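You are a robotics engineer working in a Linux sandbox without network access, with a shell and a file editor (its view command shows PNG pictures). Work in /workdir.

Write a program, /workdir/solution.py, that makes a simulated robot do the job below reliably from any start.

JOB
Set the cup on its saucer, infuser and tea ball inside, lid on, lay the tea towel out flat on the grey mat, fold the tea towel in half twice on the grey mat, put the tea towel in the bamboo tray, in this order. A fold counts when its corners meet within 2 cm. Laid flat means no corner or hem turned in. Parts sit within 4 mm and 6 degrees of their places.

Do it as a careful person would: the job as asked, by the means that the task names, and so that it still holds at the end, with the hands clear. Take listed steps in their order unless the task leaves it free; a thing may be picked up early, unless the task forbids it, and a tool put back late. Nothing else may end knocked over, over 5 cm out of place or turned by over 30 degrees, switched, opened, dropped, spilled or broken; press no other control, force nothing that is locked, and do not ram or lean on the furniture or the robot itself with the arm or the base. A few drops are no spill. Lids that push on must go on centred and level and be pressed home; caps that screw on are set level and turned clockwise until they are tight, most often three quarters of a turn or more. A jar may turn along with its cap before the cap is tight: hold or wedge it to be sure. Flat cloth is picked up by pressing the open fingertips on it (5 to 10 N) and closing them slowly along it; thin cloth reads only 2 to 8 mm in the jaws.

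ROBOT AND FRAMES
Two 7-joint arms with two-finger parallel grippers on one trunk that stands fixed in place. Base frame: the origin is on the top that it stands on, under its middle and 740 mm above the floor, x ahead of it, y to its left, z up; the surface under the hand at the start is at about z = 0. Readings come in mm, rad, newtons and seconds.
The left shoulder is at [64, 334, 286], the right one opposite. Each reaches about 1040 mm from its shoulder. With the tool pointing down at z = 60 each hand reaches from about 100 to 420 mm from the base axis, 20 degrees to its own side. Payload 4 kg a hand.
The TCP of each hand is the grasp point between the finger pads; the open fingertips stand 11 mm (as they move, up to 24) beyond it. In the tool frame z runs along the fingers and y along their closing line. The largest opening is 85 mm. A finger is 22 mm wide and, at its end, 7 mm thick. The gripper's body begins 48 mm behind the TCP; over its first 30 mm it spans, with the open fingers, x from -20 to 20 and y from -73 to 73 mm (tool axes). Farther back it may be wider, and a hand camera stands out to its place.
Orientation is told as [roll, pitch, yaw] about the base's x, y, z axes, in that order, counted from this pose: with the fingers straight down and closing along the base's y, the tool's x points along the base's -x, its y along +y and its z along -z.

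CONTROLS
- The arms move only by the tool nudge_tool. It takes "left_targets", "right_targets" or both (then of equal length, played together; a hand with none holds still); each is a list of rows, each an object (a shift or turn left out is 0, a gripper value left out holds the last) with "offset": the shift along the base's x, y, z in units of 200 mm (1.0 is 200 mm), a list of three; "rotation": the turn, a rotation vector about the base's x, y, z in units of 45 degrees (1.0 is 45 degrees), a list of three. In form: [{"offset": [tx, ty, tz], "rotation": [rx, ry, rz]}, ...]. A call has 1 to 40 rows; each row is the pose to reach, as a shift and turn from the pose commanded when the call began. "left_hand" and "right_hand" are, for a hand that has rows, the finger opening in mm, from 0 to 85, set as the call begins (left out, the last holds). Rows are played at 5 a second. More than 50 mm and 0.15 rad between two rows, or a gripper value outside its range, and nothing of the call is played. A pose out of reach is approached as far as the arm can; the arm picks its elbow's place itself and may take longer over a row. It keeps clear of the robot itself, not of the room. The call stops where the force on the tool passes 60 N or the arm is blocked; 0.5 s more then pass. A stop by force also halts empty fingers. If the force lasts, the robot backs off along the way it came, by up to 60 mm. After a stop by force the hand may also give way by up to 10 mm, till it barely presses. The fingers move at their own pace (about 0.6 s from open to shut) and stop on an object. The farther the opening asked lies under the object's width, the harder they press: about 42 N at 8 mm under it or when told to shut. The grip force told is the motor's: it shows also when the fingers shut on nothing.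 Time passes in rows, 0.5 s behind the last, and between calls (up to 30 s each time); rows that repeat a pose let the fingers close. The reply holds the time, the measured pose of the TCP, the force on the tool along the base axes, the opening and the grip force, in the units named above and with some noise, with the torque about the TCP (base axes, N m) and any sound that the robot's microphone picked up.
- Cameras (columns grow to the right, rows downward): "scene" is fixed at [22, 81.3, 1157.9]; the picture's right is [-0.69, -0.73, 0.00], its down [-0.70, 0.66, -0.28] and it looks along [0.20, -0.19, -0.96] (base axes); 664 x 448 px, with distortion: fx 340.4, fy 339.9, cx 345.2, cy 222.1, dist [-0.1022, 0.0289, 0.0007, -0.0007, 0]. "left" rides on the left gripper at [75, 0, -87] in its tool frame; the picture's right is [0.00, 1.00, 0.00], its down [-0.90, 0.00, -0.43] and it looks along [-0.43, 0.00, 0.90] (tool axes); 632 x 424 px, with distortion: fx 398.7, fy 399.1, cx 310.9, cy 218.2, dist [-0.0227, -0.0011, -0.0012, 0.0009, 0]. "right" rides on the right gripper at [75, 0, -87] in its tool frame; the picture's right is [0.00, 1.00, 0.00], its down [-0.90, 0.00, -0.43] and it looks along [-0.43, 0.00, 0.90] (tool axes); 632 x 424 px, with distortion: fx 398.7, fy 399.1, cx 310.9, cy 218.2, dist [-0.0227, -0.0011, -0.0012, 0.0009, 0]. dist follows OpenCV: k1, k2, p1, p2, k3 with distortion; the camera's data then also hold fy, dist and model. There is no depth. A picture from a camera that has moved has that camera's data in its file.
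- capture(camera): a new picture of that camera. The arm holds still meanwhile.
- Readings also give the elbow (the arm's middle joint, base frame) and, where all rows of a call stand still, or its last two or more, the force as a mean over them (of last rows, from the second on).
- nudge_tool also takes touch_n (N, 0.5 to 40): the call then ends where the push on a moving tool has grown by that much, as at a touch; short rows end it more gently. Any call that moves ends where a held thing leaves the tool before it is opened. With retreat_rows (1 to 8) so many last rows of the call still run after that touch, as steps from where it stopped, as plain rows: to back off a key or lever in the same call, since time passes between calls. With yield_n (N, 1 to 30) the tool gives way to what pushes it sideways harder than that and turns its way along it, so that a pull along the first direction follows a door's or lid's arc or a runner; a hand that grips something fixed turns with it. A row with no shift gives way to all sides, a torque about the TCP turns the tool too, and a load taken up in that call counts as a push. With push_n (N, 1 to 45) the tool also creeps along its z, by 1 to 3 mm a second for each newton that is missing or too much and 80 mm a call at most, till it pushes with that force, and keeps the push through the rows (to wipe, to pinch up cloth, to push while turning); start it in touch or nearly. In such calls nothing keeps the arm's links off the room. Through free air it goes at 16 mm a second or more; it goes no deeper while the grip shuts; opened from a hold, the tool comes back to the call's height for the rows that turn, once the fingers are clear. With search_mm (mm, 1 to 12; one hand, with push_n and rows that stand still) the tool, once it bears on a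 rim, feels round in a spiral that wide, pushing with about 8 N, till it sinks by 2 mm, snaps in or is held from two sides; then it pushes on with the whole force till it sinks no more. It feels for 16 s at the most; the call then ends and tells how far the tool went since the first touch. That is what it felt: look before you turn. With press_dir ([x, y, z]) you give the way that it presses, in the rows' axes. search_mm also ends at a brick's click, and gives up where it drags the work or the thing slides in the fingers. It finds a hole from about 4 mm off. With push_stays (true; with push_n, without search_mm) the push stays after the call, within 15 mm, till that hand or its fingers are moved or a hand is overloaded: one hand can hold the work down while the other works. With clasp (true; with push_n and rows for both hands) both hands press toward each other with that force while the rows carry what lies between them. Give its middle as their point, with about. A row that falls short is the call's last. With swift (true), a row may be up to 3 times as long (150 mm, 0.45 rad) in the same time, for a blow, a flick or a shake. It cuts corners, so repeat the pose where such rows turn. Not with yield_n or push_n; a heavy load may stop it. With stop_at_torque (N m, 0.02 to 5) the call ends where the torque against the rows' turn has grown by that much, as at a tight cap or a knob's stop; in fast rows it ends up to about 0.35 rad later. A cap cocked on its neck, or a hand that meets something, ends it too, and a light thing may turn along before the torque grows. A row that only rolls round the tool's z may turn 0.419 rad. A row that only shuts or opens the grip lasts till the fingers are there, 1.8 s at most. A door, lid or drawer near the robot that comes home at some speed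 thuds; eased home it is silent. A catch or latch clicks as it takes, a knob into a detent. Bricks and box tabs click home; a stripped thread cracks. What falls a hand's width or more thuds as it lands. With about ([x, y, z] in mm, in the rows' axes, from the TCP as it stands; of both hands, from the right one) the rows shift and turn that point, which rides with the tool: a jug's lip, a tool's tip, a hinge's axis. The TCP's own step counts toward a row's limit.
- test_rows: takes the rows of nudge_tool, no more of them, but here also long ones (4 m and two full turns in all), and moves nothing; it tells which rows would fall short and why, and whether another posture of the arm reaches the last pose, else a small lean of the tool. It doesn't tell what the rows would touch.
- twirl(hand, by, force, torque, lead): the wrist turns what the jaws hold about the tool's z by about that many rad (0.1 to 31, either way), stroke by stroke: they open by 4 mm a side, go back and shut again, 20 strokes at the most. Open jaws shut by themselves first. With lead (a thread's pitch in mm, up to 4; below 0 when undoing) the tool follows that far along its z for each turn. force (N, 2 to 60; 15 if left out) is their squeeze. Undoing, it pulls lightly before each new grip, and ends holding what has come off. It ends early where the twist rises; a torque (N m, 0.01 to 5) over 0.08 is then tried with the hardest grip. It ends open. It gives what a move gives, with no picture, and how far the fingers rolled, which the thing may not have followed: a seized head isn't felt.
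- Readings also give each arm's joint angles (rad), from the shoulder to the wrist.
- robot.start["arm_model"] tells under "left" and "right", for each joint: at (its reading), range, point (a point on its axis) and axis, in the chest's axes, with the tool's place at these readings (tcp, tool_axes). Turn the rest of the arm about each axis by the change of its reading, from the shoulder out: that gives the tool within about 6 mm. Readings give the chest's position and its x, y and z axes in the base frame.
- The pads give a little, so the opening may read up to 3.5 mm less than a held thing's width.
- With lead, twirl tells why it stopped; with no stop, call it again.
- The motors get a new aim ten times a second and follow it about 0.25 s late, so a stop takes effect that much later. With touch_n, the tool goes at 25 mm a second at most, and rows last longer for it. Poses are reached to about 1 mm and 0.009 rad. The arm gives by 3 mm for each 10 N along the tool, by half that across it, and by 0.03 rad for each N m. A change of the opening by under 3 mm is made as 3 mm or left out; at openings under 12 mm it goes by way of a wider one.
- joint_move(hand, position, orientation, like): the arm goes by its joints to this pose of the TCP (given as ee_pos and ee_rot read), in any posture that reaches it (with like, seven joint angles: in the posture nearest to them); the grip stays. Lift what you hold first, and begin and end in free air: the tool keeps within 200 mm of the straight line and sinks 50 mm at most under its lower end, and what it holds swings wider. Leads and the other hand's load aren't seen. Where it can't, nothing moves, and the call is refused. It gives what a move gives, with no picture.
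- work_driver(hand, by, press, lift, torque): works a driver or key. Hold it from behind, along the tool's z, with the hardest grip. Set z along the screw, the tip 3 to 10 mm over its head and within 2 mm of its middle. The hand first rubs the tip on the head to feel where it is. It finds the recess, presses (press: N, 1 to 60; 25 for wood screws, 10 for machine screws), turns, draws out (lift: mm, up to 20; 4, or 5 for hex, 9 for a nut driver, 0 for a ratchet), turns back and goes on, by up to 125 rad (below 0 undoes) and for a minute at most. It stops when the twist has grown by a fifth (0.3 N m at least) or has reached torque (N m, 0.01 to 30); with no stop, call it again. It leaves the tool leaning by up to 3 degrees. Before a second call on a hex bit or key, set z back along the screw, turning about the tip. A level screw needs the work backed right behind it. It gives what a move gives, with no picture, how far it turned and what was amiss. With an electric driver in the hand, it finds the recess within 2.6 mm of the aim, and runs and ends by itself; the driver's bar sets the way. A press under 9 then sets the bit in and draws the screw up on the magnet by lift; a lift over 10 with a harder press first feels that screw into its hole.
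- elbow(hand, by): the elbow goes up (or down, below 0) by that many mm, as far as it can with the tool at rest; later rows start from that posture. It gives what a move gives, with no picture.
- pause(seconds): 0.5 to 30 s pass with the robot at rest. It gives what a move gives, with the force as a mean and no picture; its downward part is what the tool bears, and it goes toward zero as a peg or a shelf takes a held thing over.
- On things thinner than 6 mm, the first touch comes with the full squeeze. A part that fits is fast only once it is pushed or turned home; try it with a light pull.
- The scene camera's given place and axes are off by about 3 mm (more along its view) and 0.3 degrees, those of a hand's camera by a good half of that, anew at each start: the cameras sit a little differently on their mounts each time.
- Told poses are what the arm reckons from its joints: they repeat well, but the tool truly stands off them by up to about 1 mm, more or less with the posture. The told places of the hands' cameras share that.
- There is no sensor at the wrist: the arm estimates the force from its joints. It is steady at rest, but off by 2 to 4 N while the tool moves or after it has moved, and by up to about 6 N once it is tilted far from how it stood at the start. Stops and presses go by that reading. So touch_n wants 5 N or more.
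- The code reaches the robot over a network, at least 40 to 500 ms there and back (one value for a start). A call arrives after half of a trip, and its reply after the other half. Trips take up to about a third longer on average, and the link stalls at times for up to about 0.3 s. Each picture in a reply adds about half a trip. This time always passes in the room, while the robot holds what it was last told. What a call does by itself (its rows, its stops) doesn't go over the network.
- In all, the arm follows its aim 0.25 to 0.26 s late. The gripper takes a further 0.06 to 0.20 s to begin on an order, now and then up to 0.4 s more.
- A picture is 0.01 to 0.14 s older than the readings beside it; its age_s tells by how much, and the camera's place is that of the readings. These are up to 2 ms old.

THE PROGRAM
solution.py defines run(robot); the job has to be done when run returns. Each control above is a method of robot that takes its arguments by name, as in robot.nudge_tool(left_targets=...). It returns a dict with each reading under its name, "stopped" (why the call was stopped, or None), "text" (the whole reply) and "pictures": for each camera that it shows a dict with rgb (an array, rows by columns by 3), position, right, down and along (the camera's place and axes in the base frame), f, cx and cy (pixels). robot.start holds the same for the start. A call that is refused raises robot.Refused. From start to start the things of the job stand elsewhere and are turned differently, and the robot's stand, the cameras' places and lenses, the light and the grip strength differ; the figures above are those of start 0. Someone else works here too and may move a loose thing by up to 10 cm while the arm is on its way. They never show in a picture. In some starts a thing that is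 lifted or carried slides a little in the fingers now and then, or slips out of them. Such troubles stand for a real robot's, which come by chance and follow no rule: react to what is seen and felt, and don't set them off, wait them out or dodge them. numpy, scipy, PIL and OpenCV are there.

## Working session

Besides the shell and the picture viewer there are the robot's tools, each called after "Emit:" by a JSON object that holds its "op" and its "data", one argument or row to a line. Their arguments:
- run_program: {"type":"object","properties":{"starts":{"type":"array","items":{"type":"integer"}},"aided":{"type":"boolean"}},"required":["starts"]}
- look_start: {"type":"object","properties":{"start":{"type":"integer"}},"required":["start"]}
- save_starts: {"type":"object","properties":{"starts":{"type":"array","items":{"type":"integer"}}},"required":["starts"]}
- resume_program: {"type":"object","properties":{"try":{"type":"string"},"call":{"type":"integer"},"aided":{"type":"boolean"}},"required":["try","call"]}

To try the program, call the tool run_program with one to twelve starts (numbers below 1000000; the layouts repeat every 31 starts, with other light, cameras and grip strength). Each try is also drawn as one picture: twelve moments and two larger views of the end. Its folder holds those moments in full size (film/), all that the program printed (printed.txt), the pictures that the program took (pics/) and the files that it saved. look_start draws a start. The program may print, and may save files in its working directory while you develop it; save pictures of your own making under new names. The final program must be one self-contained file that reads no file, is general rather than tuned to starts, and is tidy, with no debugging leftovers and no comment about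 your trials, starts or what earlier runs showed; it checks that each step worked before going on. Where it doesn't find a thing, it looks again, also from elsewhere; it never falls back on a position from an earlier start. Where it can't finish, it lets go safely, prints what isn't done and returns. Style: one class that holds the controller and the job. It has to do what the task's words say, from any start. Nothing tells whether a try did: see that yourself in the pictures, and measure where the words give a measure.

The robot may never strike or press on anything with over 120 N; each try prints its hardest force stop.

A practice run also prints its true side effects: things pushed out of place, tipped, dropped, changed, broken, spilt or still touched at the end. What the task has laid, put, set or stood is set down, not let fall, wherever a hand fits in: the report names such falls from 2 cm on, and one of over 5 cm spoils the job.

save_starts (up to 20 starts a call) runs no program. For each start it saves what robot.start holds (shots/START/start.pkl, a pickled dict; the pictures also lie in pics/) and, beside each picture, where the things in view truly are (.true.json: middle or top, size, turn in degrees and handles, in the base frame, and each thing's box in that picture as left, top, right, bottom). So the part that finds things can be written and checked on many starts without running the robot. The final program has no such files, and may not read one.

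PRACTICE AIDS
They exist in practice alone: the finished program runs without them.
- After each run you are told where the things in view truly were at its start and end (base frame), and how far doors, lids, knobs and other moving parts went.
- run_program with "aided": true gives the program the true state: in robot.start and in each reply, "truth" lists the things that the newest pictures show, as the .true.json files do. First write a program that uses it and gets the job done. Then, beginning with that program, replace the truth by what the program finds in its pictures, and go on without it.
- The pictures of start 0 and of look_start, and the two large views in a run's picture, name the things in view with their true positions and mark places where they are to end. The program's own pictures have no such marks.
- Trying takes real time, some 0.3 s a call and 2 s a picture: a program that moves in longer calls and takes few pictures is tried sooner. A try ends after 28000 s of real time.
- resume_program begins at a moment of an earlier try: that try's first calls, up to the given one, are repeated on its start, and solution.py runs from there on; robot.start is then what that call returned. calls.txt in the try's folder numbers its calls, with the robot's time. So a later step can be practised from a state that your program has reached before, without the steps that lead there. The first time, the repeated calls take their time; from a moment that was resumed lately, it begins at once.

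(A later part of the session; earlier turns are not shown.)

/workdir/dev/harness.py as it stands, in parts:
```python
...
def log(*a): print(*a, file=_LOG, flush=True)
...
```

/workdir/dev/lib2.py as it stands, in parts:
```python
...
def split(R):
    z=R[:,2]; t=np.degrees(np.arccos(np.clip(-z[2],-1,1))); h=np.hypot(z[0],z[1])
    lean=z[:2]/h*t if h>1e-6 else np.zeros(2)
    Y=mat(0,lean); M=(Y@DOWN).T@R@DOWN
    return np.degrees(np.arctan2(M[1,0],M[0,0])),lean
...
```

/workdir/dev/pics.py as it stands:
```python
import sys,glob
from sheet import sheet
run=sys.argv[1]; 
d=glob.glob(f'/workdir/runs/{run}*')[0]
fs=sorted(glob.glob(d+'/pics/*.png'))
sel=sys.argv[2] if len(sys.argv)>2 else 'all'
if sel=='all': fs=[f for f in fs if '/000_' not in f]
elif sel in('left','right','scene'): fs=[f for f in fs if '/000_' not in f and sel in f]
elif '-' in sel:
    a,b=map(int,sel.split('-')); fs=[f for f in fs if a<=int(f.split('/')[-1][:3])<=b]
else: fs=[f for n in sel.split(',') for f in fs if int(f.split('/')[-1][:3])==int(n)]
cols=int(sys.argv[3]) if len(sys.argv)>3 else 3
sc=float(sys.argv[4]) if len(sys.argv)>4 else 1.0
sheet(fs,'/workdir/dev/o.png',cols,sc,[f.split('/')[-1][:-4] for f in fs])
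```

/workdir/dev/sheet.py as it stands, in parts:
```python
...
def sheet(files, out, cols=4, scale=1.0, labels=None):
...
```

View /workdir/dev/o.png

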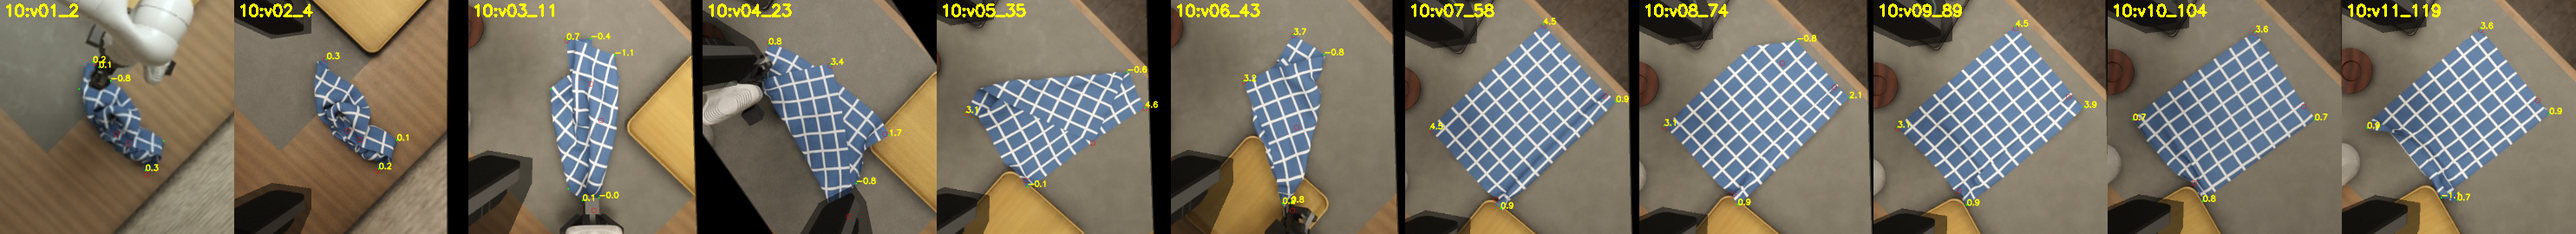

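```bash
cd /workdir/dev; cat sheet.py; cat > vs2.py <<'E'
import sys,glob,cv2,numpy as np
from sheet import sheet
# vs2.py run:starts  cols scale [calls]
run,starts=sys.argv[1].split(':'); cols=int(sys.argv[2]); sc=float(sys.argv[3])
fs=[];lab=[]
for st in starts.split(','):
    sel=None
    if '@' in st: st,sel=st.split('@'); sel=sel.split('+')
    d=glob.glob(f'/workdir/runs/{run}_start{st}')[0]
    for f in sorted(glob.glob(d+'/v*.png')):
        n=f[:-4].split('_')[-1]
        if sel is None and int(n)>4 or sel and n in sel: fs.append(f); lab.append(st+':'+n)
sheet(fs,'/workdir/dev/o.png',cols,sc,lab)
E
python3 vs2.py 055:1@23+36+62+82+105+126+132,9@23+36+50+64+79+88+104,17@23+36+52+61+77+89+109,30@23+36+56+95+108+120+145 7 0.55
```

```text
import cv2, numpy as np, sys
def sheet(files, out, cols=4, scale=1.0, labels=None):
    ims=[cv2.imread(f) if isinstance(f,str) else f for f in files]
    ims=[cv2.resize(i,None,fx=scale,fy=scale,interpolation=cv2.INTER_AREA if scale<1 else cv2.INTER_CUBIC) for i in ims]
    h=max(i.shape[0] for i in ims); w=max(i.shape[1] for i in ims)
    rows=(len(ims)+cols-1)//cols
    S=np.zeros((rows*h,cols*w,3),np.uint8)
    for k,i in enumerate(ims):
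        i=i.copy()
        if labels: cv2.putText(i,str(labels[k]),(4,18),0,0.6,(0,255,255),2)
        S[k//cols*h:k//cols*h+i.shape[0],k%cols*w:k%cols*w+i.shape[1]]=i
    cv2.imwrite(out,S)
```

View /workdir/dev/o.png

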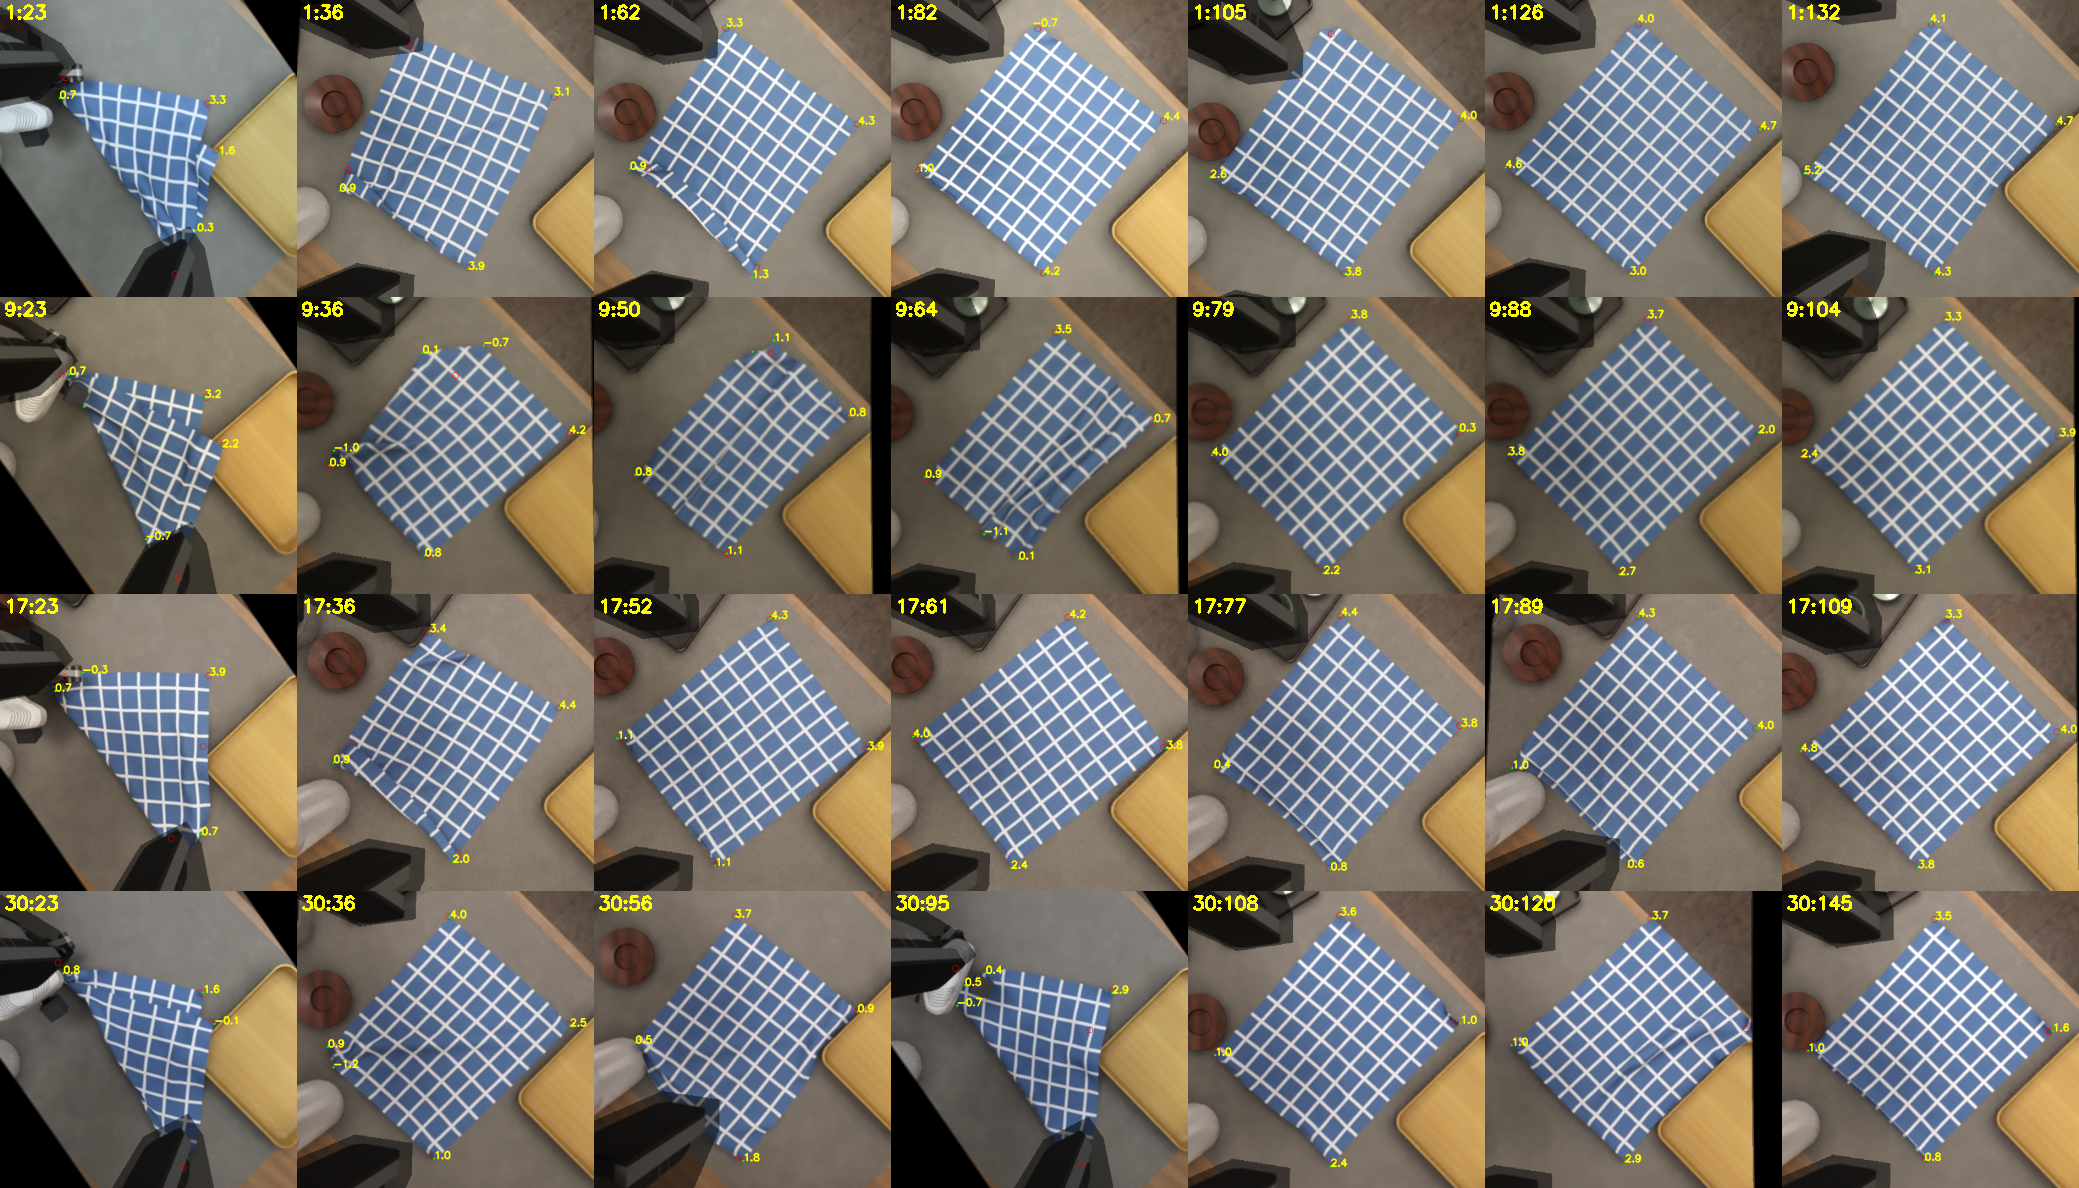

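```bash
cd /workdir/dev; python3 vs2.py 055:2@11+23+57+65+78+100+112,4@11+23+36+50+69+84+90,24@11+24+60+73+88+108+128,12@11+23+42+54+65+100+122,5@11+23+36+51+68+81+94 7 0.55; grep -h "FLAT?" ../runs/055_start{1,2,4,9,17,30}/log.txt | cut -c1-150
```

```text
   FLAT? False 0.9 area 0.877 [296. 355.] [-24. -61.] az -25 [[-101, -279], [-224, 54], [-32, -253], [38, -228], [176, -176]]
   FLAT? False 0.89 area 0.864 [301. 347.] [-26. -48.] az -35 [[-144, -245], [-70, -232], [4, -219], [78, -206], [152, -193]]
   FLAT? False 0.97 area 0.963 [300. 360.] [-13. -23.] az -38 [[-141, -219], [-183, 139], [156, -184]]
   FLAT? False 0.99 area 0.975 [304. 361.] [-39.  -2.] az -37 [[-215, 156], [137, -159]]
   FLAT? False 0.99 area 0.968 [299. 361.] [  1. -38.] az -42 [[162, -209]]
   FLAT? False 0.98 area 0.964 [301. 362.] [ 35. -78.] az -39 []
   FLAT? False 0.95 area 0.908 [298. 347.] [  1. -61.] az -42 [[-138, -243], [159, -226]]
   FLAT? False 0.96 area 0.916 [297. 351.] [ -2. -63.] az -43 [[-143, -244], [154, -232], [140, 118]]
   FLAT? False 0.98 area 0.942 [299. 353.] [ -0. -33.] az -40 [[-134, -222], [164, -195], [133, 156]]
   FLAT? False 0.97 area 0.943 [301. 355.] [ 36. -70.] az -38 [[-91, -265], [164, 124]]
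   FLAT? False 0.95 area 0.939 [301. 355.] [ -1. -43.] az -51 [[-169, -203], [130, -235], [167, 118]]
   FLAT? False 0.96 area 0.944 [301. 357.] [  0. -43.] az -50 [[-167, -207], [133, -235], [167, 120]]
   FLAT? False 0.96 area 0.944 [301. 358.] [ -0. -43.] az -50 [[-167, -207], [133, -235], [167, 121]]
   FLAT? False 0.99 area 0.959 [298. 359.] [ -5. -28.] az -46 [[142, -209], [145, 150]]
   FLAT? False 0.99 area 0.961 [297. 361.] [ -5. -29.] az -45 [[142, -210], [145, 151]]
   FLAT? False 0.99 area 0.958 [299. 359.] [ 4. -7.] az -46 [[-149, -184], [151, -189]]
   FLAT? False 0.97 area 0.952 [301. 354.] [ 15. -39.] az -52 [[-157, -195], [141, -234]]
   FLAT? False 0.99 area 0.967 [301. 362.] [ 16. -43.] az -52 [[142, -241]]
   FLAT? False 0.98 area 0.948 [300. 361.] [-18. -49.] az -42 [[-158, -238], [-8, -229], [67, -225], [142, -220]]
   FLAT? False 0.96 area 0.905 [297. 353.] [ -15. -103.] az -42 [[-153, -287], [-79, -283], [-5, -279], [69, -275], [143, -271]]
   FLAT? True 0.98 area 0.965 [301. 364.] [  4. -13.] az -46 []
   FLAT? False 0.94 area 0.916 [296. 354.] [  5. -72.] az -43 [[-138, -253], [158, -245], [148, 109]]
   FLAT? False 0.89 area 0.871 [293. 351.] [  45. -137.] az -38 [[-81, -328], [-8, -320], [210, -295], [180, -33], [170, 54]]
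   FLAT? False 0.9 area 0.873 [293. 351.] [  45. -137.] az -39 [[-82, -327], [-9, -319], [210, -296], [182, -34], [172, 54]]
   FLAT? False 0.96 area 0.934 [297. 356.] [ -8. -20.] az -42 [[-148, -205], [148, -191], [132, 165]]
   FLAT? False 0.91 area 0.898 [296. 353.] [29. 37.] az -46 [[-122, -137], [178, 34], [179, 122], [181, 210]]
   FLAT? False 0.92 area 0.885 [298. 337.] [-10. -35.] az -44 [[-156, -205], [142, -200], [136, 136]]
```

View /workdir/dev/o.png

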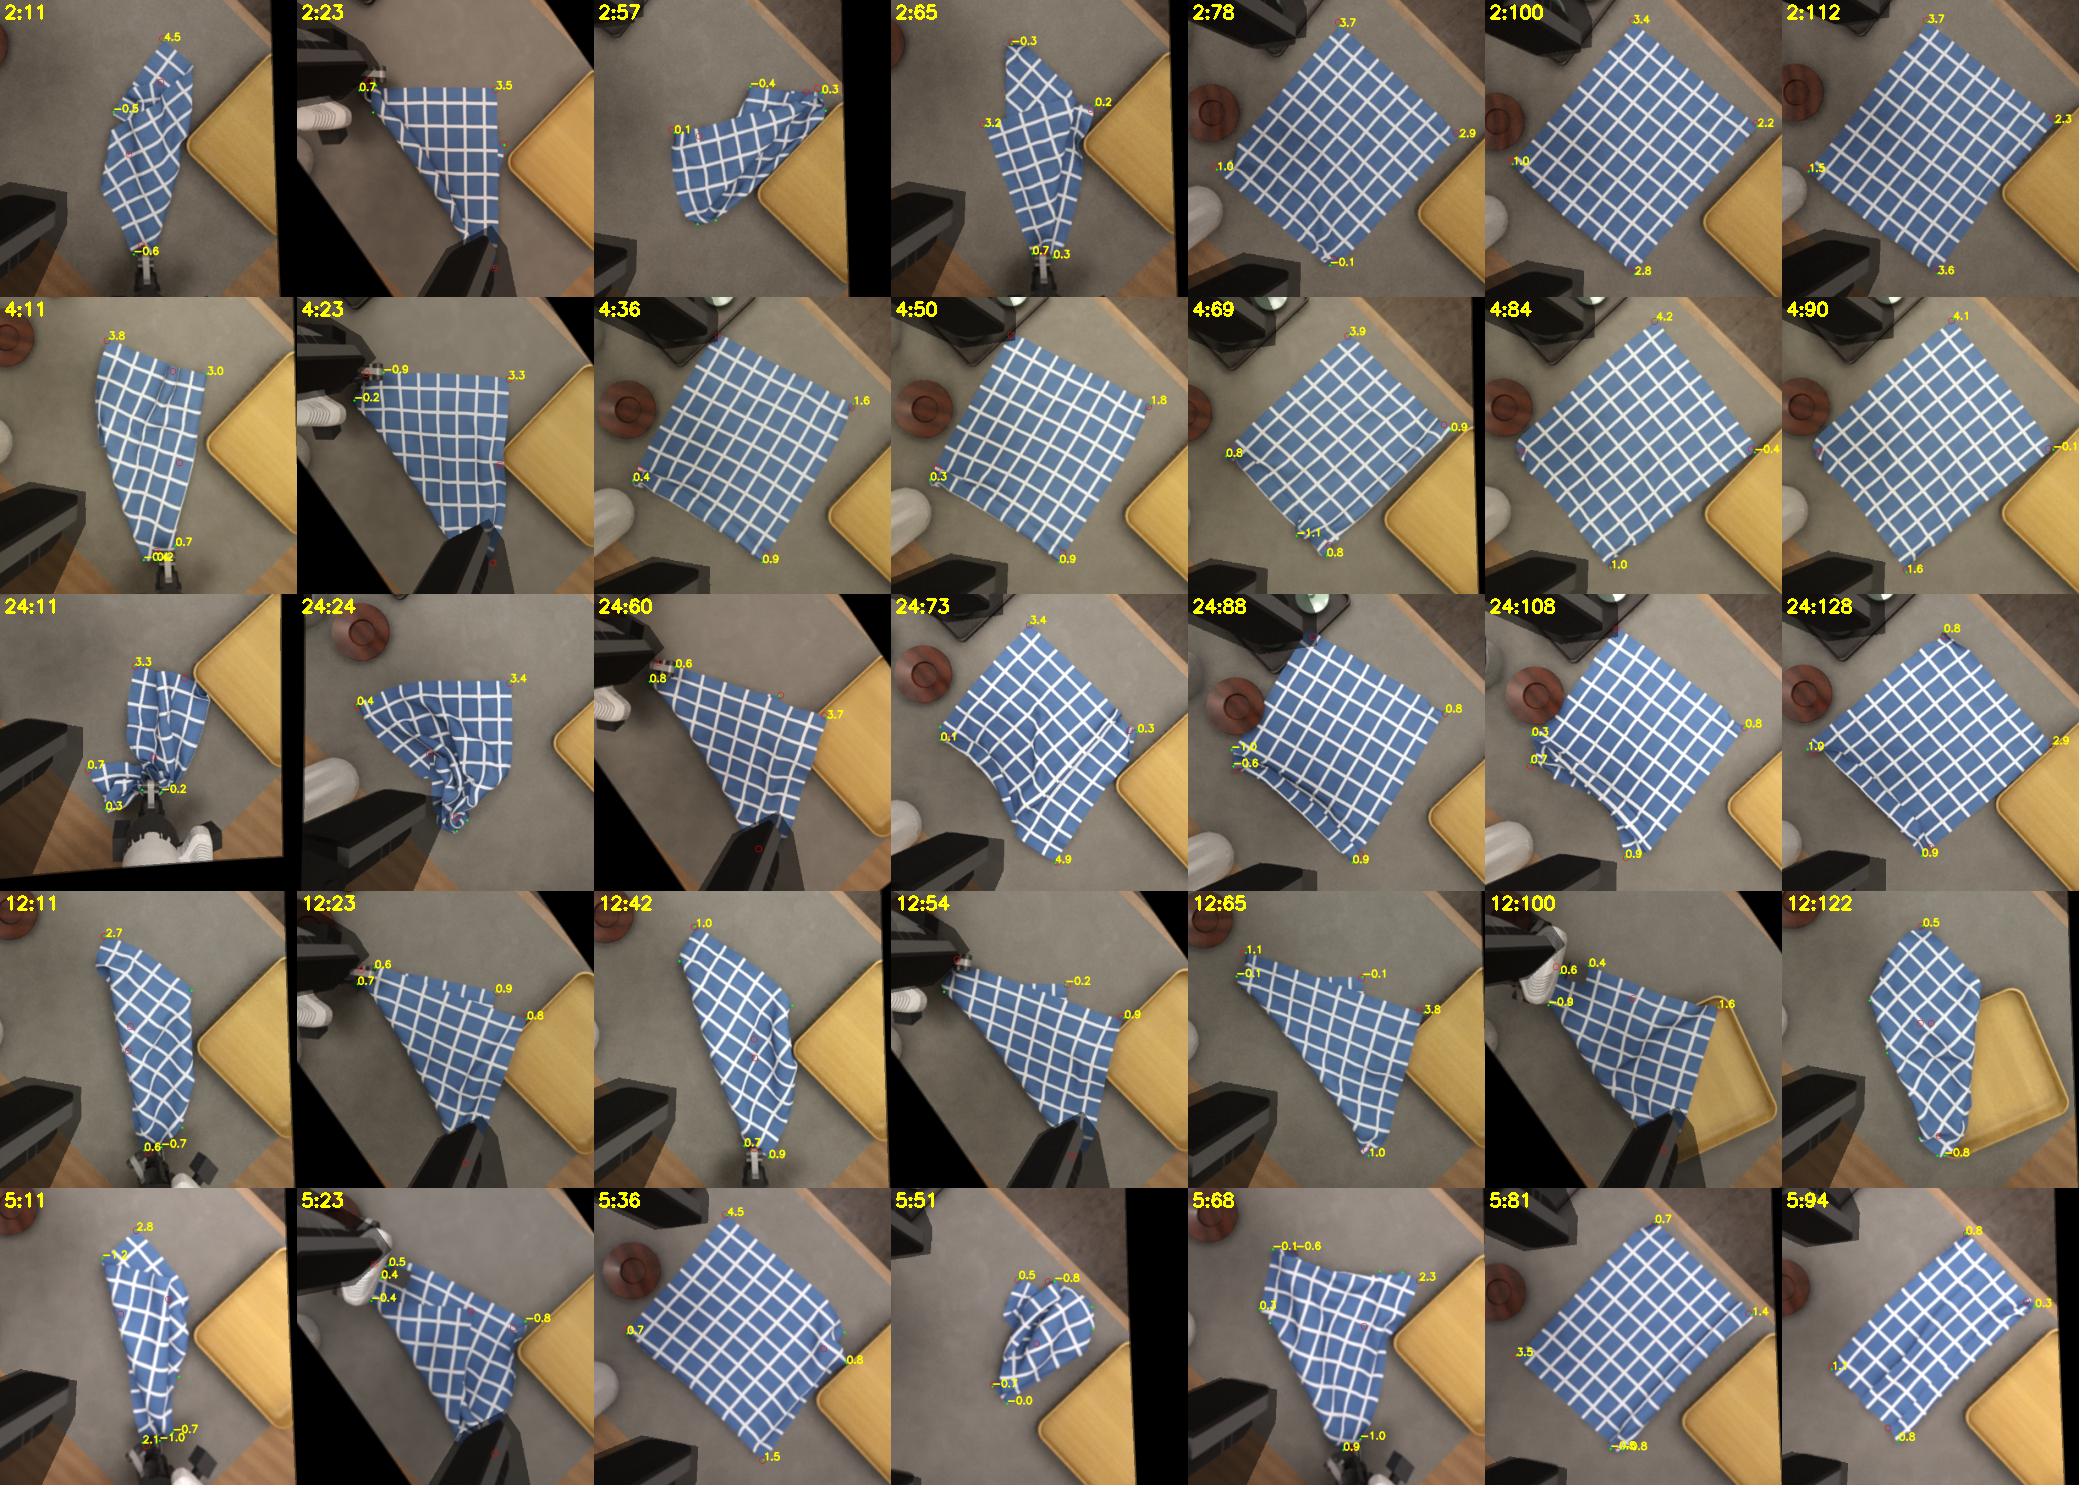

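```bash
cd /workdir/runs; ls 055_start5; python3 - <<'E'
import glob,re,numpy as np
rows=[]
for d in sorted(glob.glob('/workdir/runs/05[45]_start*')):
    L=open(d+'/log.txt').read().split('\n')
    for i,l in enumerate(L):
        if 'changed by as much' in l and i+1<len(L) and L[i+1].startswith('#') and len(re.findall(r' [LR]\[',l))==1:
            m=re.search(r'([LR])\[\s*(-?[\d.]+)\s+(-?[\d.]+)\s+(-?[\d.]+)\s*\] tw(\d+) \[\s*(-?[\d.]+)\s+(-?[\d.]+)\] w([\d.]+) F\[(.*?)\]',L[i+1])
            m0=re.search(r'([LR])\[\s*(-?[\d.]+)\s+(-?[\d.]+)\s+(-?[\d.]+)\s*\] tw(\d+) \[\s*(-?[\d.]+)\s+(-?[\d.]+)\] w([\d.]+) F\[(.*?)\]',l)
            if not m: continue
            t0=float(re.search(r't=([\d.]+)',l)[1]); t1=float(re.search(r't=([\d.]+)',L[i+1])[1])
            lost=any('held thing left' in x for x in L[i+1:i+9])
            rows.append((d.split('/')[-1],L[i+1].split()[0],m[1],m[2],m[3],'z',m0[4],m[4],'pitch',m[6],'w',m[8],'F',m[9],'dt %.1f'%(t1-t0),'LOST' if lost else ''))
ok=[r for r in rows if float(r[11])>0.7 and not r[-1]]
print(len(rows),len(ok),'pitched ok',sorted(abs(float(r[9])) for r in ok if abs(float(r[9]))>4))
print('widths',np.percentile([float(r[11]) for r in ok],[0,5,25,50,75,95,100]))
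for r in rows:
    if r not in ok: print(*r)
E
grep -h -B3 "held thing left" 055_start{5,6,7,12}/log.txt | grep -v '^!!' | cut -c1-230
```

```text
calls.txt
film
film.png
log.txt
pics
printed.txt
solution.py
v01_2.pkl
v01_2.png
v02_4.pkl
v02_4.png
v03_11.pkl
v03_11.png
v04_23.pkl
v04_23.png
v05_36.pkl
v05_36.png
v06_51.pkl
v06_51.png
v07_60.pkl
v07_60.png
v08_68.pkl
v08_68.png
v09_81.pkl
v09_81.png
v10_94.pkl
v10_94.png
v11_107.pkl
v11_107.png
133 119 pitched ok [6.0, 6.0, 6.0, 6.0, 15.0, 15.0, 15.0, 18.0, 18.0, 18.0, 21.0, 21.0, 21.0, 30.0]
widths [ 1.5   2.    2.4   2.4   2.9   6.53 10.  ]
055_start12 #26 R 479.5 147.2 z 1.5 2.2 pitch 0. w 0.0 F -3 -1  9 dt 1.5 
055_start12 #57 R 552.9 143.8 z 21. 17.2 pitch 36. w 0.0 F -3  0  1 dt 1.4 
055_start12 #68 L 281.1 14.1 z 0.2 1.4 pitch 0. w 2.4 F 2 0 8 dt 1.9 LOST
055_start12 #70 R 559.9 152.1 z 6.8 8.2 pitch 21. w 6.5 F -3  2  8 dt 1.5 LOST
055_start12 #103 R 545.3 146.9 z 5. 5.8 pitch -6. w 0.7 F -2  0  7 dt 1.3 
055_start30 #64 L 503.1 160.9 z 23.6 20.3 pitch -21. w 0.0 F -1 -1  1 dt 1.5 
055_start4 #44 L 199.9 170.9 z 10.9 7.1 pitch 12. w 0.0 F  1 -1  0 dt 1.5 
055_start4 #93 L 528.4 228.6 z 21.1 17.5 pitch -30. w 0.0 F -2  0  0 dt 1.5 
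055_start5 #39 L 248.6 190. z 0.3 1.3 pitch 0. w 1.2 F -1  1  9 dt 2.5 LOST
055_start5 #41 R 266.4 -60.6 z 5.2 5.9 pitch 27. w 1.6 F 1 0 9 dt 1.5 LOST
055_start5 #55 R 381. 244.1 z 0.7 1.5 pitch 0. w 0.0 F -3 -1  9 dt 2.2 
055_start6 #91 R 501.7 291.7 z 1.9 3.5 pitch -0. w 6.5 F 2 1 8 dt 6.0 LOST
055_start7 #7 R 696. -3.6 z 1.2 2.1 pitch 1. w 1.5 F 1 0 8 dt 5.7 LOST
055_start7 #57 R 531.8 153. z 20.1 15.3 pitch 33. w 0.0 F 0 0 0 dt 1.4 
#40 t=99.4  R[266.7 -59.5   5.2] tw141 [27.  0.] w36.8 F[0 1 1] E[430.  34. 606.] stopped in row 5 (right hand): the force on the tool changed by as much as was asked; the 
#41 t=100.9  R[266.4 -60.6   5.9] tw141 [27.  0.] w1.6 F[1 0 9] E[429.  33. 607.]
>> stretch_and_lay 300.0
#42 t=103.9  L[242.2 256.5 297.6] tw98 [ 0. -0.] w0.0 F[0 0 0] R[425.7 106.3 294.6] tw218 [ 0. -0.] w1.6 F[ 1 -2 -1] E[ 301. -169.  705.] stopped in row 12 (left hand): the held thing left the tool; the commanded pose is now the
--
#89 t=217.4  R[501.3 290.   12.2] tw247 [ 0. -0.] w36.7 F[ 0  1 -2] E[481.  58. 556.]
#90 t=219.2  R[501.6 290.4   1.9] tw247 [-0. -0.] w36.7 F[ 2  2 -2] E[482.  62. 551.] stopped in row 5 (right hand): the force on the tool changed by as much as was asked; the 
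#91 t=225.2  R[501.7 291.7   3.5] tw247 [-0.  1.] w6.5 F[2 1 8] E[481.  61. 553.]
#92 t=226.5  R[500.8 288.8 117. ] tw247 [-0.  0.] w0.0 F[ 2  1 -3] E[460.  16. 603.] stopped in row 4 (right hand): the held thing left the tool; the commanded pose is now the
--
#5 t=12.4  R[692.2  -3.2  11.8] tw35 [-0. -0.] w37.2 F[ 0  1 -2] E[481.  35. 575.]
#6 t=13.9  R[693.8  -3.4   1.2] tw35 [ 0. -0.] w37.2 F[-1  1  1] E[486.  37. 570.] stopped in row 5 (right hand): the force on the tool changed by as much as was asked; the 
#7 t=19.6  R[696.   -3.6   2.1] tw35 [ 1. -0.] w1.5 F[1 0 8] E[489.  34. 571.]
#8 t=24.0  R[436.1 125.9 448.7] tw107 [-2. -1.] w0.0 F[ 0  0 -2] E[ 286. -152.  705.] stopped in row 20 (right hand): the held thing left the tool; the commanded pose is now th
--
#69 t=163.9  R[558.4 153.    6.8] tw201 [21.  0.] w37.1 F[-2  2  2] E[471.  82. 540.] stopped in row 5 (right hand): the force on the tool changed by as much as was asked; the 
#70 t=165.4  R[559.9 152.1   8.2] tw200 [21.  2.] w6.5 F[-3  2  8] E[466.  84. 542.]
>> stretch_and_lay 360.0
#71 t=167.0  L[283.5  15.2 180.9] tw289 [ 0. -0.] w2.4 F[1 0 0] R[555.3 150.1 177.9] tw201 [ 2. -1.] w4.4 F[-2  0  0] E[402. -60. 665.] stopped in row 5 (right hand): the held thing left the tool; the commanded pose is now the
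```

```bash
cd /workdir/runs; head -1 055_start24/log.txt; awk '/^#74 /,/^#88 /' 055_start24/log.txt | cut -c1-170 | sed 's/ E\[[^]]*\]//'; cat 055_start5/printed.txt; tail -3 055_start5/calls.txt | cut -c1-200
```

```text
site [332.4 179.4   0. ]
#74 t=199.2  L[453.  222.2  12.1] tw114 [-0.  0.] w36.4 F[1 0 0] R[505.2 -22.6  12.2] tw68 [-0.  0.] w36.7 F[ 0 -1 -1]
#75 t=200.9  L[453.1 223.2   1. ] tw114 [-0. -0.] w36.7 F[ 1 -1  3] stopped in row 4 (left hand): the force on the tool changed by as much as was asked; the c
#76 t=202.9  L[453.6 222.5   2. ] tw114 [ 0. -0.] w3.2 F[-2  1  8]
#77 t=204.6  R[505.6 -22.4   0.4] tw69 [0. 0.] w36.7 F[1 0 1] stopped in row 5 (right hand): the force on the tool changed by as much as was asked; the 
#78 t=210.6  R[506.1 -21.8   1.5] tw68 [-0.  0.] w2.2 F[-1  0  6]
>> stretch_and_lay 300.0
#79 t=215.6  L[210.7 329.6 379.4] tw179 [ 0. -0.] w3.2 F[ 1 -2  0] R[455.  328.4 377.8] tw111 [-0.  0.] w1.4 F[ 0 -1  0]
>> pull_taut
#80 t=217.5  L[194.9 329.6 379.4] tw180 [-0.  0.] w3.2 F[ 3 -2  2] R[468.9 328.1 378. ] tw113 [-0. -1.] w1.4 F[0 3 0] stopped in row 6 (left hand): the 
<< pull_taut 274.0321442672436
>> lay_by_hem 300.0 274.0321442672436
#81 t=223.5  L[199.6  31.7   3.7] tw220 [-0. -0.] w3.2 F[2 0 2] R[464.5  33.5   3.8] tw133 [-0. -0.] w1.4 F[1 0 1]
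#82 t=224.9  L[199.5  31.7   3.5] tw220 [-0. -0.] w37.1 F[2 1 1] R[464.5  33.5   3.9] tw133 [-0. -0.] w36.7 F[1 0 0]
#83 t=226.1  L[199.5  31.7  63.8] tw220 [-0. -0.] w37.1 F[0 1 0] R[464.9  33.3  63.7] tw133 [-0. -0.] w36.7 F[-1 -2  0]
#84 t=227.6  L[199.   71.3   2.8] tw215 [0. 0.] w0.0 F[0 1 1] R[463.7  73.7   3.3] tw128 [0. 0.] w0.0 F[-1  0  0]
#85 t=230.4  L[200.3  -2.5  50.1] tw223 [0. 0.] w0.0 F[0 0 0] R[465.3  -1.4  50.4] tw138 [-0.  0.] w0.0 F[-1  2 -2]
#86 t=231.7  L[193.   12.6 160.4] tw222 [-0.  0.] w0.0 F[1 0 0] R[465.   -2.2 159.1] tw138 [-0.  0.] w0.0 F[0 1 0]
#87 t=234.3  L[345.8 138.1 439.6] tw239 [-20.  -0.] w85.3 F[ 1  0 -1] R[662.5  19.4 300.8] tw180 [-0.  0.] w85.3 F[0 1 1]
#88 cap left [[465, 11, 12], [199, -38, 20], [124, 230, 32], [392, 301, 1]] 0.83 32.0
the towel does not lie flat
105 244.4 s nudge_tool
106 247.5 s nudge_tool
107 247.7 s capture
```

```bash
cd /workdir/runs; awk '/^#29 /,/^#40 /' 055_start24/log.txt | cut -c1-250 | sed 's/stopped in row.*asked.*/TOUCH/'; awk '/^#111 /,/^#122 /' 055_start12/log.txt | cut -c1-250| sed 's/stopped in row.*asked.*/TOUCH/'; awk '/^#4 /,/^#11 /' 055_start24/log.txt | cut -c1-150
```

```text
#29 cap right [[204, -59, 1], [371, 165, 1], [474, -76, 1], [358, -28, 8]] 0.47 47.0
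   seen 6 whole True area 0.439 [([372, 166], 0.89)]
>> best_hem_hold
>> drag_by_corner
>> pinch
#30 t=79.9  R[372.9 144.9  11.6] tw331 [-0.  0.] w36.7 F[2 0 0] E[558. -16. 544.]
#31 t=81.6  R[373.2 145.3   0.6] tw331 [-0. -0.] w36.7 F[0 0 0] E[558.  -6. 538.] TOUCH
#32 t=87.6  R[373.9 145.8   1.6] tw331 [ 0. -0.] w4.3 F[0 0 9] E[557.  -6. 539.]
#33 t=92.5  R[288.  231.  455.7] tw216 [-5. -1.] w2.5 F[-1  0  0] E[432. -43. 648.]
   FELL SHORT {'right': array([212.4, 309.4, 480. ])} {'right': [3.06, -0.552, 1.536, 1.054, 0.597, 1.939, 0.152]}
!! trouble fell short
#34 t=93.6  R[299.6 237.8 457.2] tw217 [-5.  0.] w2.5 F[-1 -2  1] E[430. -45. 650.]
   FELL SHORT {'right': array([422.4, 119.4,  12. ])} {'right': [3.06, -0.543, 1.585, 1.031, 0.59, 1.93, 0.197]}
#35 t=95.2  R[299.9 238.  456.8] tw217 [-5. -0.] w37.1 F[-1 -1  1] E[430. -45. 649.]
#36 t=96.3  R[303.3 233.8 517.1] tw218 [-10.   4.] w37.1 F[ 2  0 -1] E[413. -69. 665.]
#37 t=100.1  R[662.   19.3 299. ] tw180 [ 0. -0.] w37.1 F[0 1 1] E[ 499. -249.  638.]
#38 t=103.5  L[345.4 139.1 439.9] tw239 [-20.   0.] w85.3 F[1 0 0] R[662.   19.4 300.3] tw180 [0. 0.] w85.0 F[1 0 0] E[ 499. -248.  638.]
#39 t=110.5 joint_move R[661.8  18.8 300.5] tw180 [ 0. -0.] w85.0 F[ 0  1 -1] E[ 397. -141.  686.] [-0.353, 0.318, -0.086, 1.421, 0.026, 1.407, -0.021]
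#40 cap left [[290, 214, 1], [377, 192, 1], [327, 246, 1], [205, 296, 2]] 0.22 65.0
#111 cap left [[547, 174, 8], [666, -75, 5], [431, 69, 1], [276, 18, 1]] 0.57 47.0
   seen 12 whole True area 0.552 [([275, 24], 0.4), ([307, -50], 0.54)]
>> best_hem_hold
>> drag_by_corner
>> pinch
#112 t=259.5  L[145.5 329.1 300.5] tw180 [-0. -0.] w85.3 F[ 0 -1  2]
#113 t=262.2  R[647.7 -71.9  12.3] tw232 [-0. -0.] w37.7 F[-1  1  2] E[ 528. -165.  621.]
#114 t=263.6  R[648.5 -72.1   4.3] tw232 [-0. -0.] w37.7 F[0 0 0] E[ 535. -161.  617.] TOUCH
#115 t=265.1  R[649.2 -71.7   5.2] tw233 [-0. -0.] w2.4 F[-1  1  9] E[ 534. -162.  617.]
#116 t=270.4  R[265.7 257.6 476.9] tw135 [-4. -4.] w2.4 F[-1 -1  0] E[338. -55. 679.]
#117 t=274.2  R[ 656.6 -105.5   27.9] tw214 [-1.  0.] w2.4 F[-2  1 45] E[ 517. -193.  631.]
   FELL SHORT {'right': array([ 650.1, -106.6,    8. ])} {'right': [-0.768, 0.614, -0.278, 2.035, 0.319, 0.524, 0.288]}
!! trouble fell short
#118 t=277.4  R[ 656.8 -105.8   28.5] tw214 [0. 0.] w37.1 F[-2  0  2] E[ 517. -190.  631.]
#119 t=278.4  R[ 647.8 -106.4   67.6] tw214 [-0.  0.] w37.1 F[-1  0  1] E[ 482. -198.  653.]
   FELL SHORT {'right': array([ 656.6, -105.4,   88.5])} {'right': [-0.792, 0.517, -0.316, 2.025, 0.274, 0.637, 0.319]}
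#120 t=280.1  R[715.9 -31.7 299.9] tw180 [ 0. -0.] w37.1 F[-1  0 -1] E[ 437. -170.  674.]
#121 t=282.3  L[351.7 101.2 436. ] tw243 [-23.   6.] w85.3 F[ 2 -3 -1] R[715.1 -31.6 300.1] tw180 [-0.  0.] w84.7 F[-2  0  0] E[ 436. -170.  674.]
#122 cap left [[498, 27, 5], [653, -108, 29], [484, 13, 3], [361, 139, 1]] 0.49 48.0
#4 cap right [[894, -61, 1], [754, -52, 1], [636, 23, 1], [778, -23, 44]] 0.19 68.0
   seen 2 whole True area 0.170 [([619, 32], 0.48)]
>> best_hem_hold
>> drag_by_corner
>> pinch
#5 t=11.6  R[694.1 -33.6  12. ] tw115 [-0.  0.] w37.1 F[0 2 1] E[522. -71. 606.]
#6 t=13.1  R[694.  -33.7   6. ] tw115 [-0. -0.] w37.4 F[0 1 4] E[525. -70. 603.] stopped in row 4 (right hand): the force on the tool changed by as mu
#7 t=14.7  R[696.9 -32.6  10.8] tw115 [-0. -1.] w6.1 F[3 0 8] E[522. -72. 606.]
#8 t=19.6  R[209.  308.  474.9] tw129 [-5. -6.] w3.2 F[1 0 0] E[284. -11. 666.]
#9 t=23.7  R[598.  -54.4  11. ] tw204 [-0. -1.] w3.2 F[2 1 7] E[ 497. -117.  636.]
>> second_corner left
#10 t=27.1  L[346.  138.3 439.8] tw239 [-20.  -0.] w85.3 F[ 0  1 -1]
#11 cap left [[421, 78, 1], [500, 127, 4], [494, -115, 1], [561, -15, 53]] 0.31 55.0
```

```bash
cd /workdir/dev; awk '/^#109 /,0' ../runs/055_start17/log.txt | cut -c1-200 | sed 's/stopped in row.*asked.*/TOUCH/; s/ E\[[^]]*\]//'; python3 pics.py 055_start17 109,122 2 1.0; cat fake.py t_off.py
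```

```text
#109 cap left [[217, -57, 11], [512, -57, 13], [520, 291, 6], [235, 293, 15]] 0.98 15.0
   seen 12 whole True area 0.965 [([525, 295], 0.83), ([229, 295], 0.74), ([216, -62], 0.91), ([516, -62], 0.79)]
   FLAT? True 0.98 area 0.965 [301. 364.] [  4. -13.] az -46 []
>> fold_lengthwise
>> pinch
#110 t=242.0  L[374.4 281.7  11.9] tw268 [-0. -0.] w37.2 F[-2  1 -2] R[363.3 -48.6  16.8] tw210 [21.  0.] w36.9 F[1 0 0]
#111 t=243.5  L[374.7 281.3   0.8] tw268 [-0. -0.] w37.2 F[-2  2 -1] TOUCH
#112 t=245.7  L[375.5 281.    1.5] tw268 [0. 0.] w2.4 F[-2  3  9]
#113 t=247.3  R[363.1 -48.7   4.4] tw210 [21. -0.] w36.9 F[1 0 2] TOUCH
#114 t=249.3  R[363.2 -48.7   5.1] tw210 [21.  0.] w2.4 F[0 0 9]
#115 t=252.9  L[269.1 283.3 151. ] tw268 [0. 0.] w2.4 F[-2  1 -1] R[257.4 -46.8 148.3] tw171 [21.  0.] w2.4 F[1 1 1]
#116 t=256.0  L[461.1 278.5   7. ] tw268 [0. 0.] w2.4 F[-1  0  1] R[448.2 -51.    7.7] tw230 [21. -0.] w2.4 F[0 0 2]
#117 t=257.2  L[460.8 278.9   6.3] tw268 [0. 0.] w30.4 F[-1 -1 -1] R[448.2 -50.9   7.7] tw230 [21. -0.] w30.4 F[0 0 1]
#118 t=258.4  L[460.7 279.5  67.4] tw268 [ 0. -0.] w30.4 F[ 0  1 -1] R[448.3 -28.8  63.6] tw225 [21. -0.] w30.4 F[1 2 0]
#119 t=259.7  L[460.3 278.7 159.2] tw268 [ 0. -0.] w30.4 F[-4  2 -2] R[449.2 -28.5 160. ] tw226 [21. -0.] w30.4 F[ 0  1 -1]
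#120 t=263.2  L[126.9 328.9 300.5] tw180 [-0.  0.] w84.8 F[0 0 0] R[380.8 115.7 319.5] tw107 [-20.  -0.] w84.8 F[0 0 1]
#121 t=265.0 joint_move R[380.9 115.4 319.4] tw108 [-20.  -0.] w84.8 F[0 0 1] [0.278, 0.024, -0.543, 1.787, 0.372, 1.367, -1.712]
#122 cap right [[312, -56, 13], [317, -54, 1], [339, 301, 1], [335, 296, 16]] 0.5 16.0
   seen 13 whole False area 0.468 [([459, -62], 0.35), ([331, 299], 0.72)]
   fold size [148.3 357.4] fill 0.954 at [391.5 117.9   0. ] az -47.3
   TRUE fold 360 spread 6 [[312, -56, 13], [317, -54, 1], [339, 301, 1], [335, 296, 16]] 0.5
!! end the folded towel is not to be seen
real 1185
# kinematic stand-in for catching plain coding errors
import numpy as np, pickle, sys, os, importlib.util
from scipy.spatial.transform import Rotation as R
class Fake:
    class Refused(Exception): pass
    def __init__(s,i):
        s.start=pickle.load(open(f'/workdir/shots/{i}/start.pkl','rb')); s.s=dict(s.start); s.t=0
    def nudge_tool(s,**k):
        s.s=dict(s.s); n=0
        for h in('left','right'):
            rows=k.get(h+'_targets')
            if not rows: continue
            assert len(rows)<=40; n=len(rows); lim=3 if k.get('swift') else 1
            p=np.zeros(3); r=R.identity()
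            for row in rows:
                q=np.array(row['offset'])*200; t=R.from_rotvec(np.array(row['rotation'])*np.pi/4)
                assert np.linalg.norm(q-p)<=50*lim,np.linalg.norm(q-p); assert (t*r.inv()).magnitude()<=.15*lim,(t*r.inv()).magnitude()
                p,r=q,t
            s.s[h+'_ee_pos']=list(s.s[h+'_ee_pos']+p); s.s[h+'_ee_rot']=list((r*R.from_euler('xyz',s.s[h+'_ee_rot'])).as_euler('xyz'))
            if h+'_hand' in k: s.s[h+'_gripper_width']=max(2.4,k[h+'_hand'])
        s.t+=n*.2+.8; s.s['time_s']=round(s.t,1); return s.s
    def joint_move(s,**k): return s.s
    def elbow(s,**k): return s.s
    def pause(s,**k): return s.s
    def capture(s,camera):
        return dict(text='',pictures={camera:s.start['pictures']['right' if camera!='scene' else camera]})
if __name__=='__main__':
    os.makedirs('/tmp/f_start0',exist_ok=True); os.chdir('/tmp/f_start0')
    sp=importlib.util.spec_from_file_location('sol','/workdir/solution.py'); m=importlib.util.module_from_spec(sp); sp.loader.exec_module(m)
    m.run(Fake(int(sys.argv[1])))
import os,sys,pickle,glob,importlib.util,numpy as np,cv2,json,traceback
from fake import Fake
def load(i):
    d=f'/tmp/f_start{i}'; os.makedirs(d,exist_ok=True); os.chdir(d)
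    sp=importlib.util.spec_from_file_location('sol','/workdir/solution.py'); m=importlib.util.module_from_spec(sp); sp.loader.exec_module(m)
    s=m.Dev(Fake(i%31)); s.truth_site(); return m,s
def pic(f):
    j=json.load(open(f[:-4]+'.json')); p={k:(np.array(v) if isinstance(v,list) else v) for k,v in j.items()}; p['rgb']=cv2.imread(f)[:,:,::-1].copy(); return p
if __name__=='__main__':
    for i in ():
        m,s=load(i)
        for f in sorted(glob.glob(f'/workdir/runs/009_start{i}/v*.pkl'))[2:]:
            D=pickle.load(open(f,'rb')); t=m.TeaService.see_towel(s,D['picture'],D['around'])
            if not t['whole']: continue
            h=s.best_hem_hold(t)
            print(i,f[-11:-4],'area %.2f'%(t['area']/108000),s.lies_flat(t),len(s.flaws(t)),h and (h[0],[(m.UV(p)[:2].round().tolist(),round(p[3]),int(p[4]),int(s.gap(D['cs'],p).min())) for p in h[1].values()]))
            if t['area']>97000: s.smooth_out(t)
    m,s=load(1)
    D=pickle.load(open(glob.glob('/workdir/runs/053_start1/v06*.pkl')[0],'rb')); t=m.TeaService.see_towel(s,D['picture'],D['around']); print(s.lies_flat(t))
    seq=[m.TeaService.see_towel(s,pic(f),m.WW(*c),z) for f,c,z in ((sorted(glob.glob('/workdir/runs/017_start1/pics/*right.png'))[-2],(420,110),6),(sorted(glob.glob('/workdir/runs/051_start1/pics/*right.png'))[-1],(420,200),10),(sorted(glob.glob('/workdir/runs/052_start1/pics/*right.png'))[-1],(688,200),14))]
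    s.look_at_towel=lambda *a:seq.pop(0); s.width=lambda h:4.5
    m.log('FOLDS'); s.put_in_tray(s.fold_crosswise(s.fold_lengthwise(t)))Traceback (most recent call last):
  File "/workdir/dev/pics.py", line 14, in <module>
    sheet(fs,'/workdir/dev/o.png',cols,sc,[f.split('/')[-1][:-4] for f in fs])
    ~~~~~^^^^^^^^^^^^^^^^^^^^^^^^^^^^^^^^^^^^^^^^^^^^^^^^^^^^^^^^^^^^^^^^^^^^^
  File "/workdir/dev/sheet.py", line 5, in sheet
    h=max(i.shape[0] for i in ims); w=max(i.shape[1] for i in ims)
ValueError: max() iterable argument is empty
```

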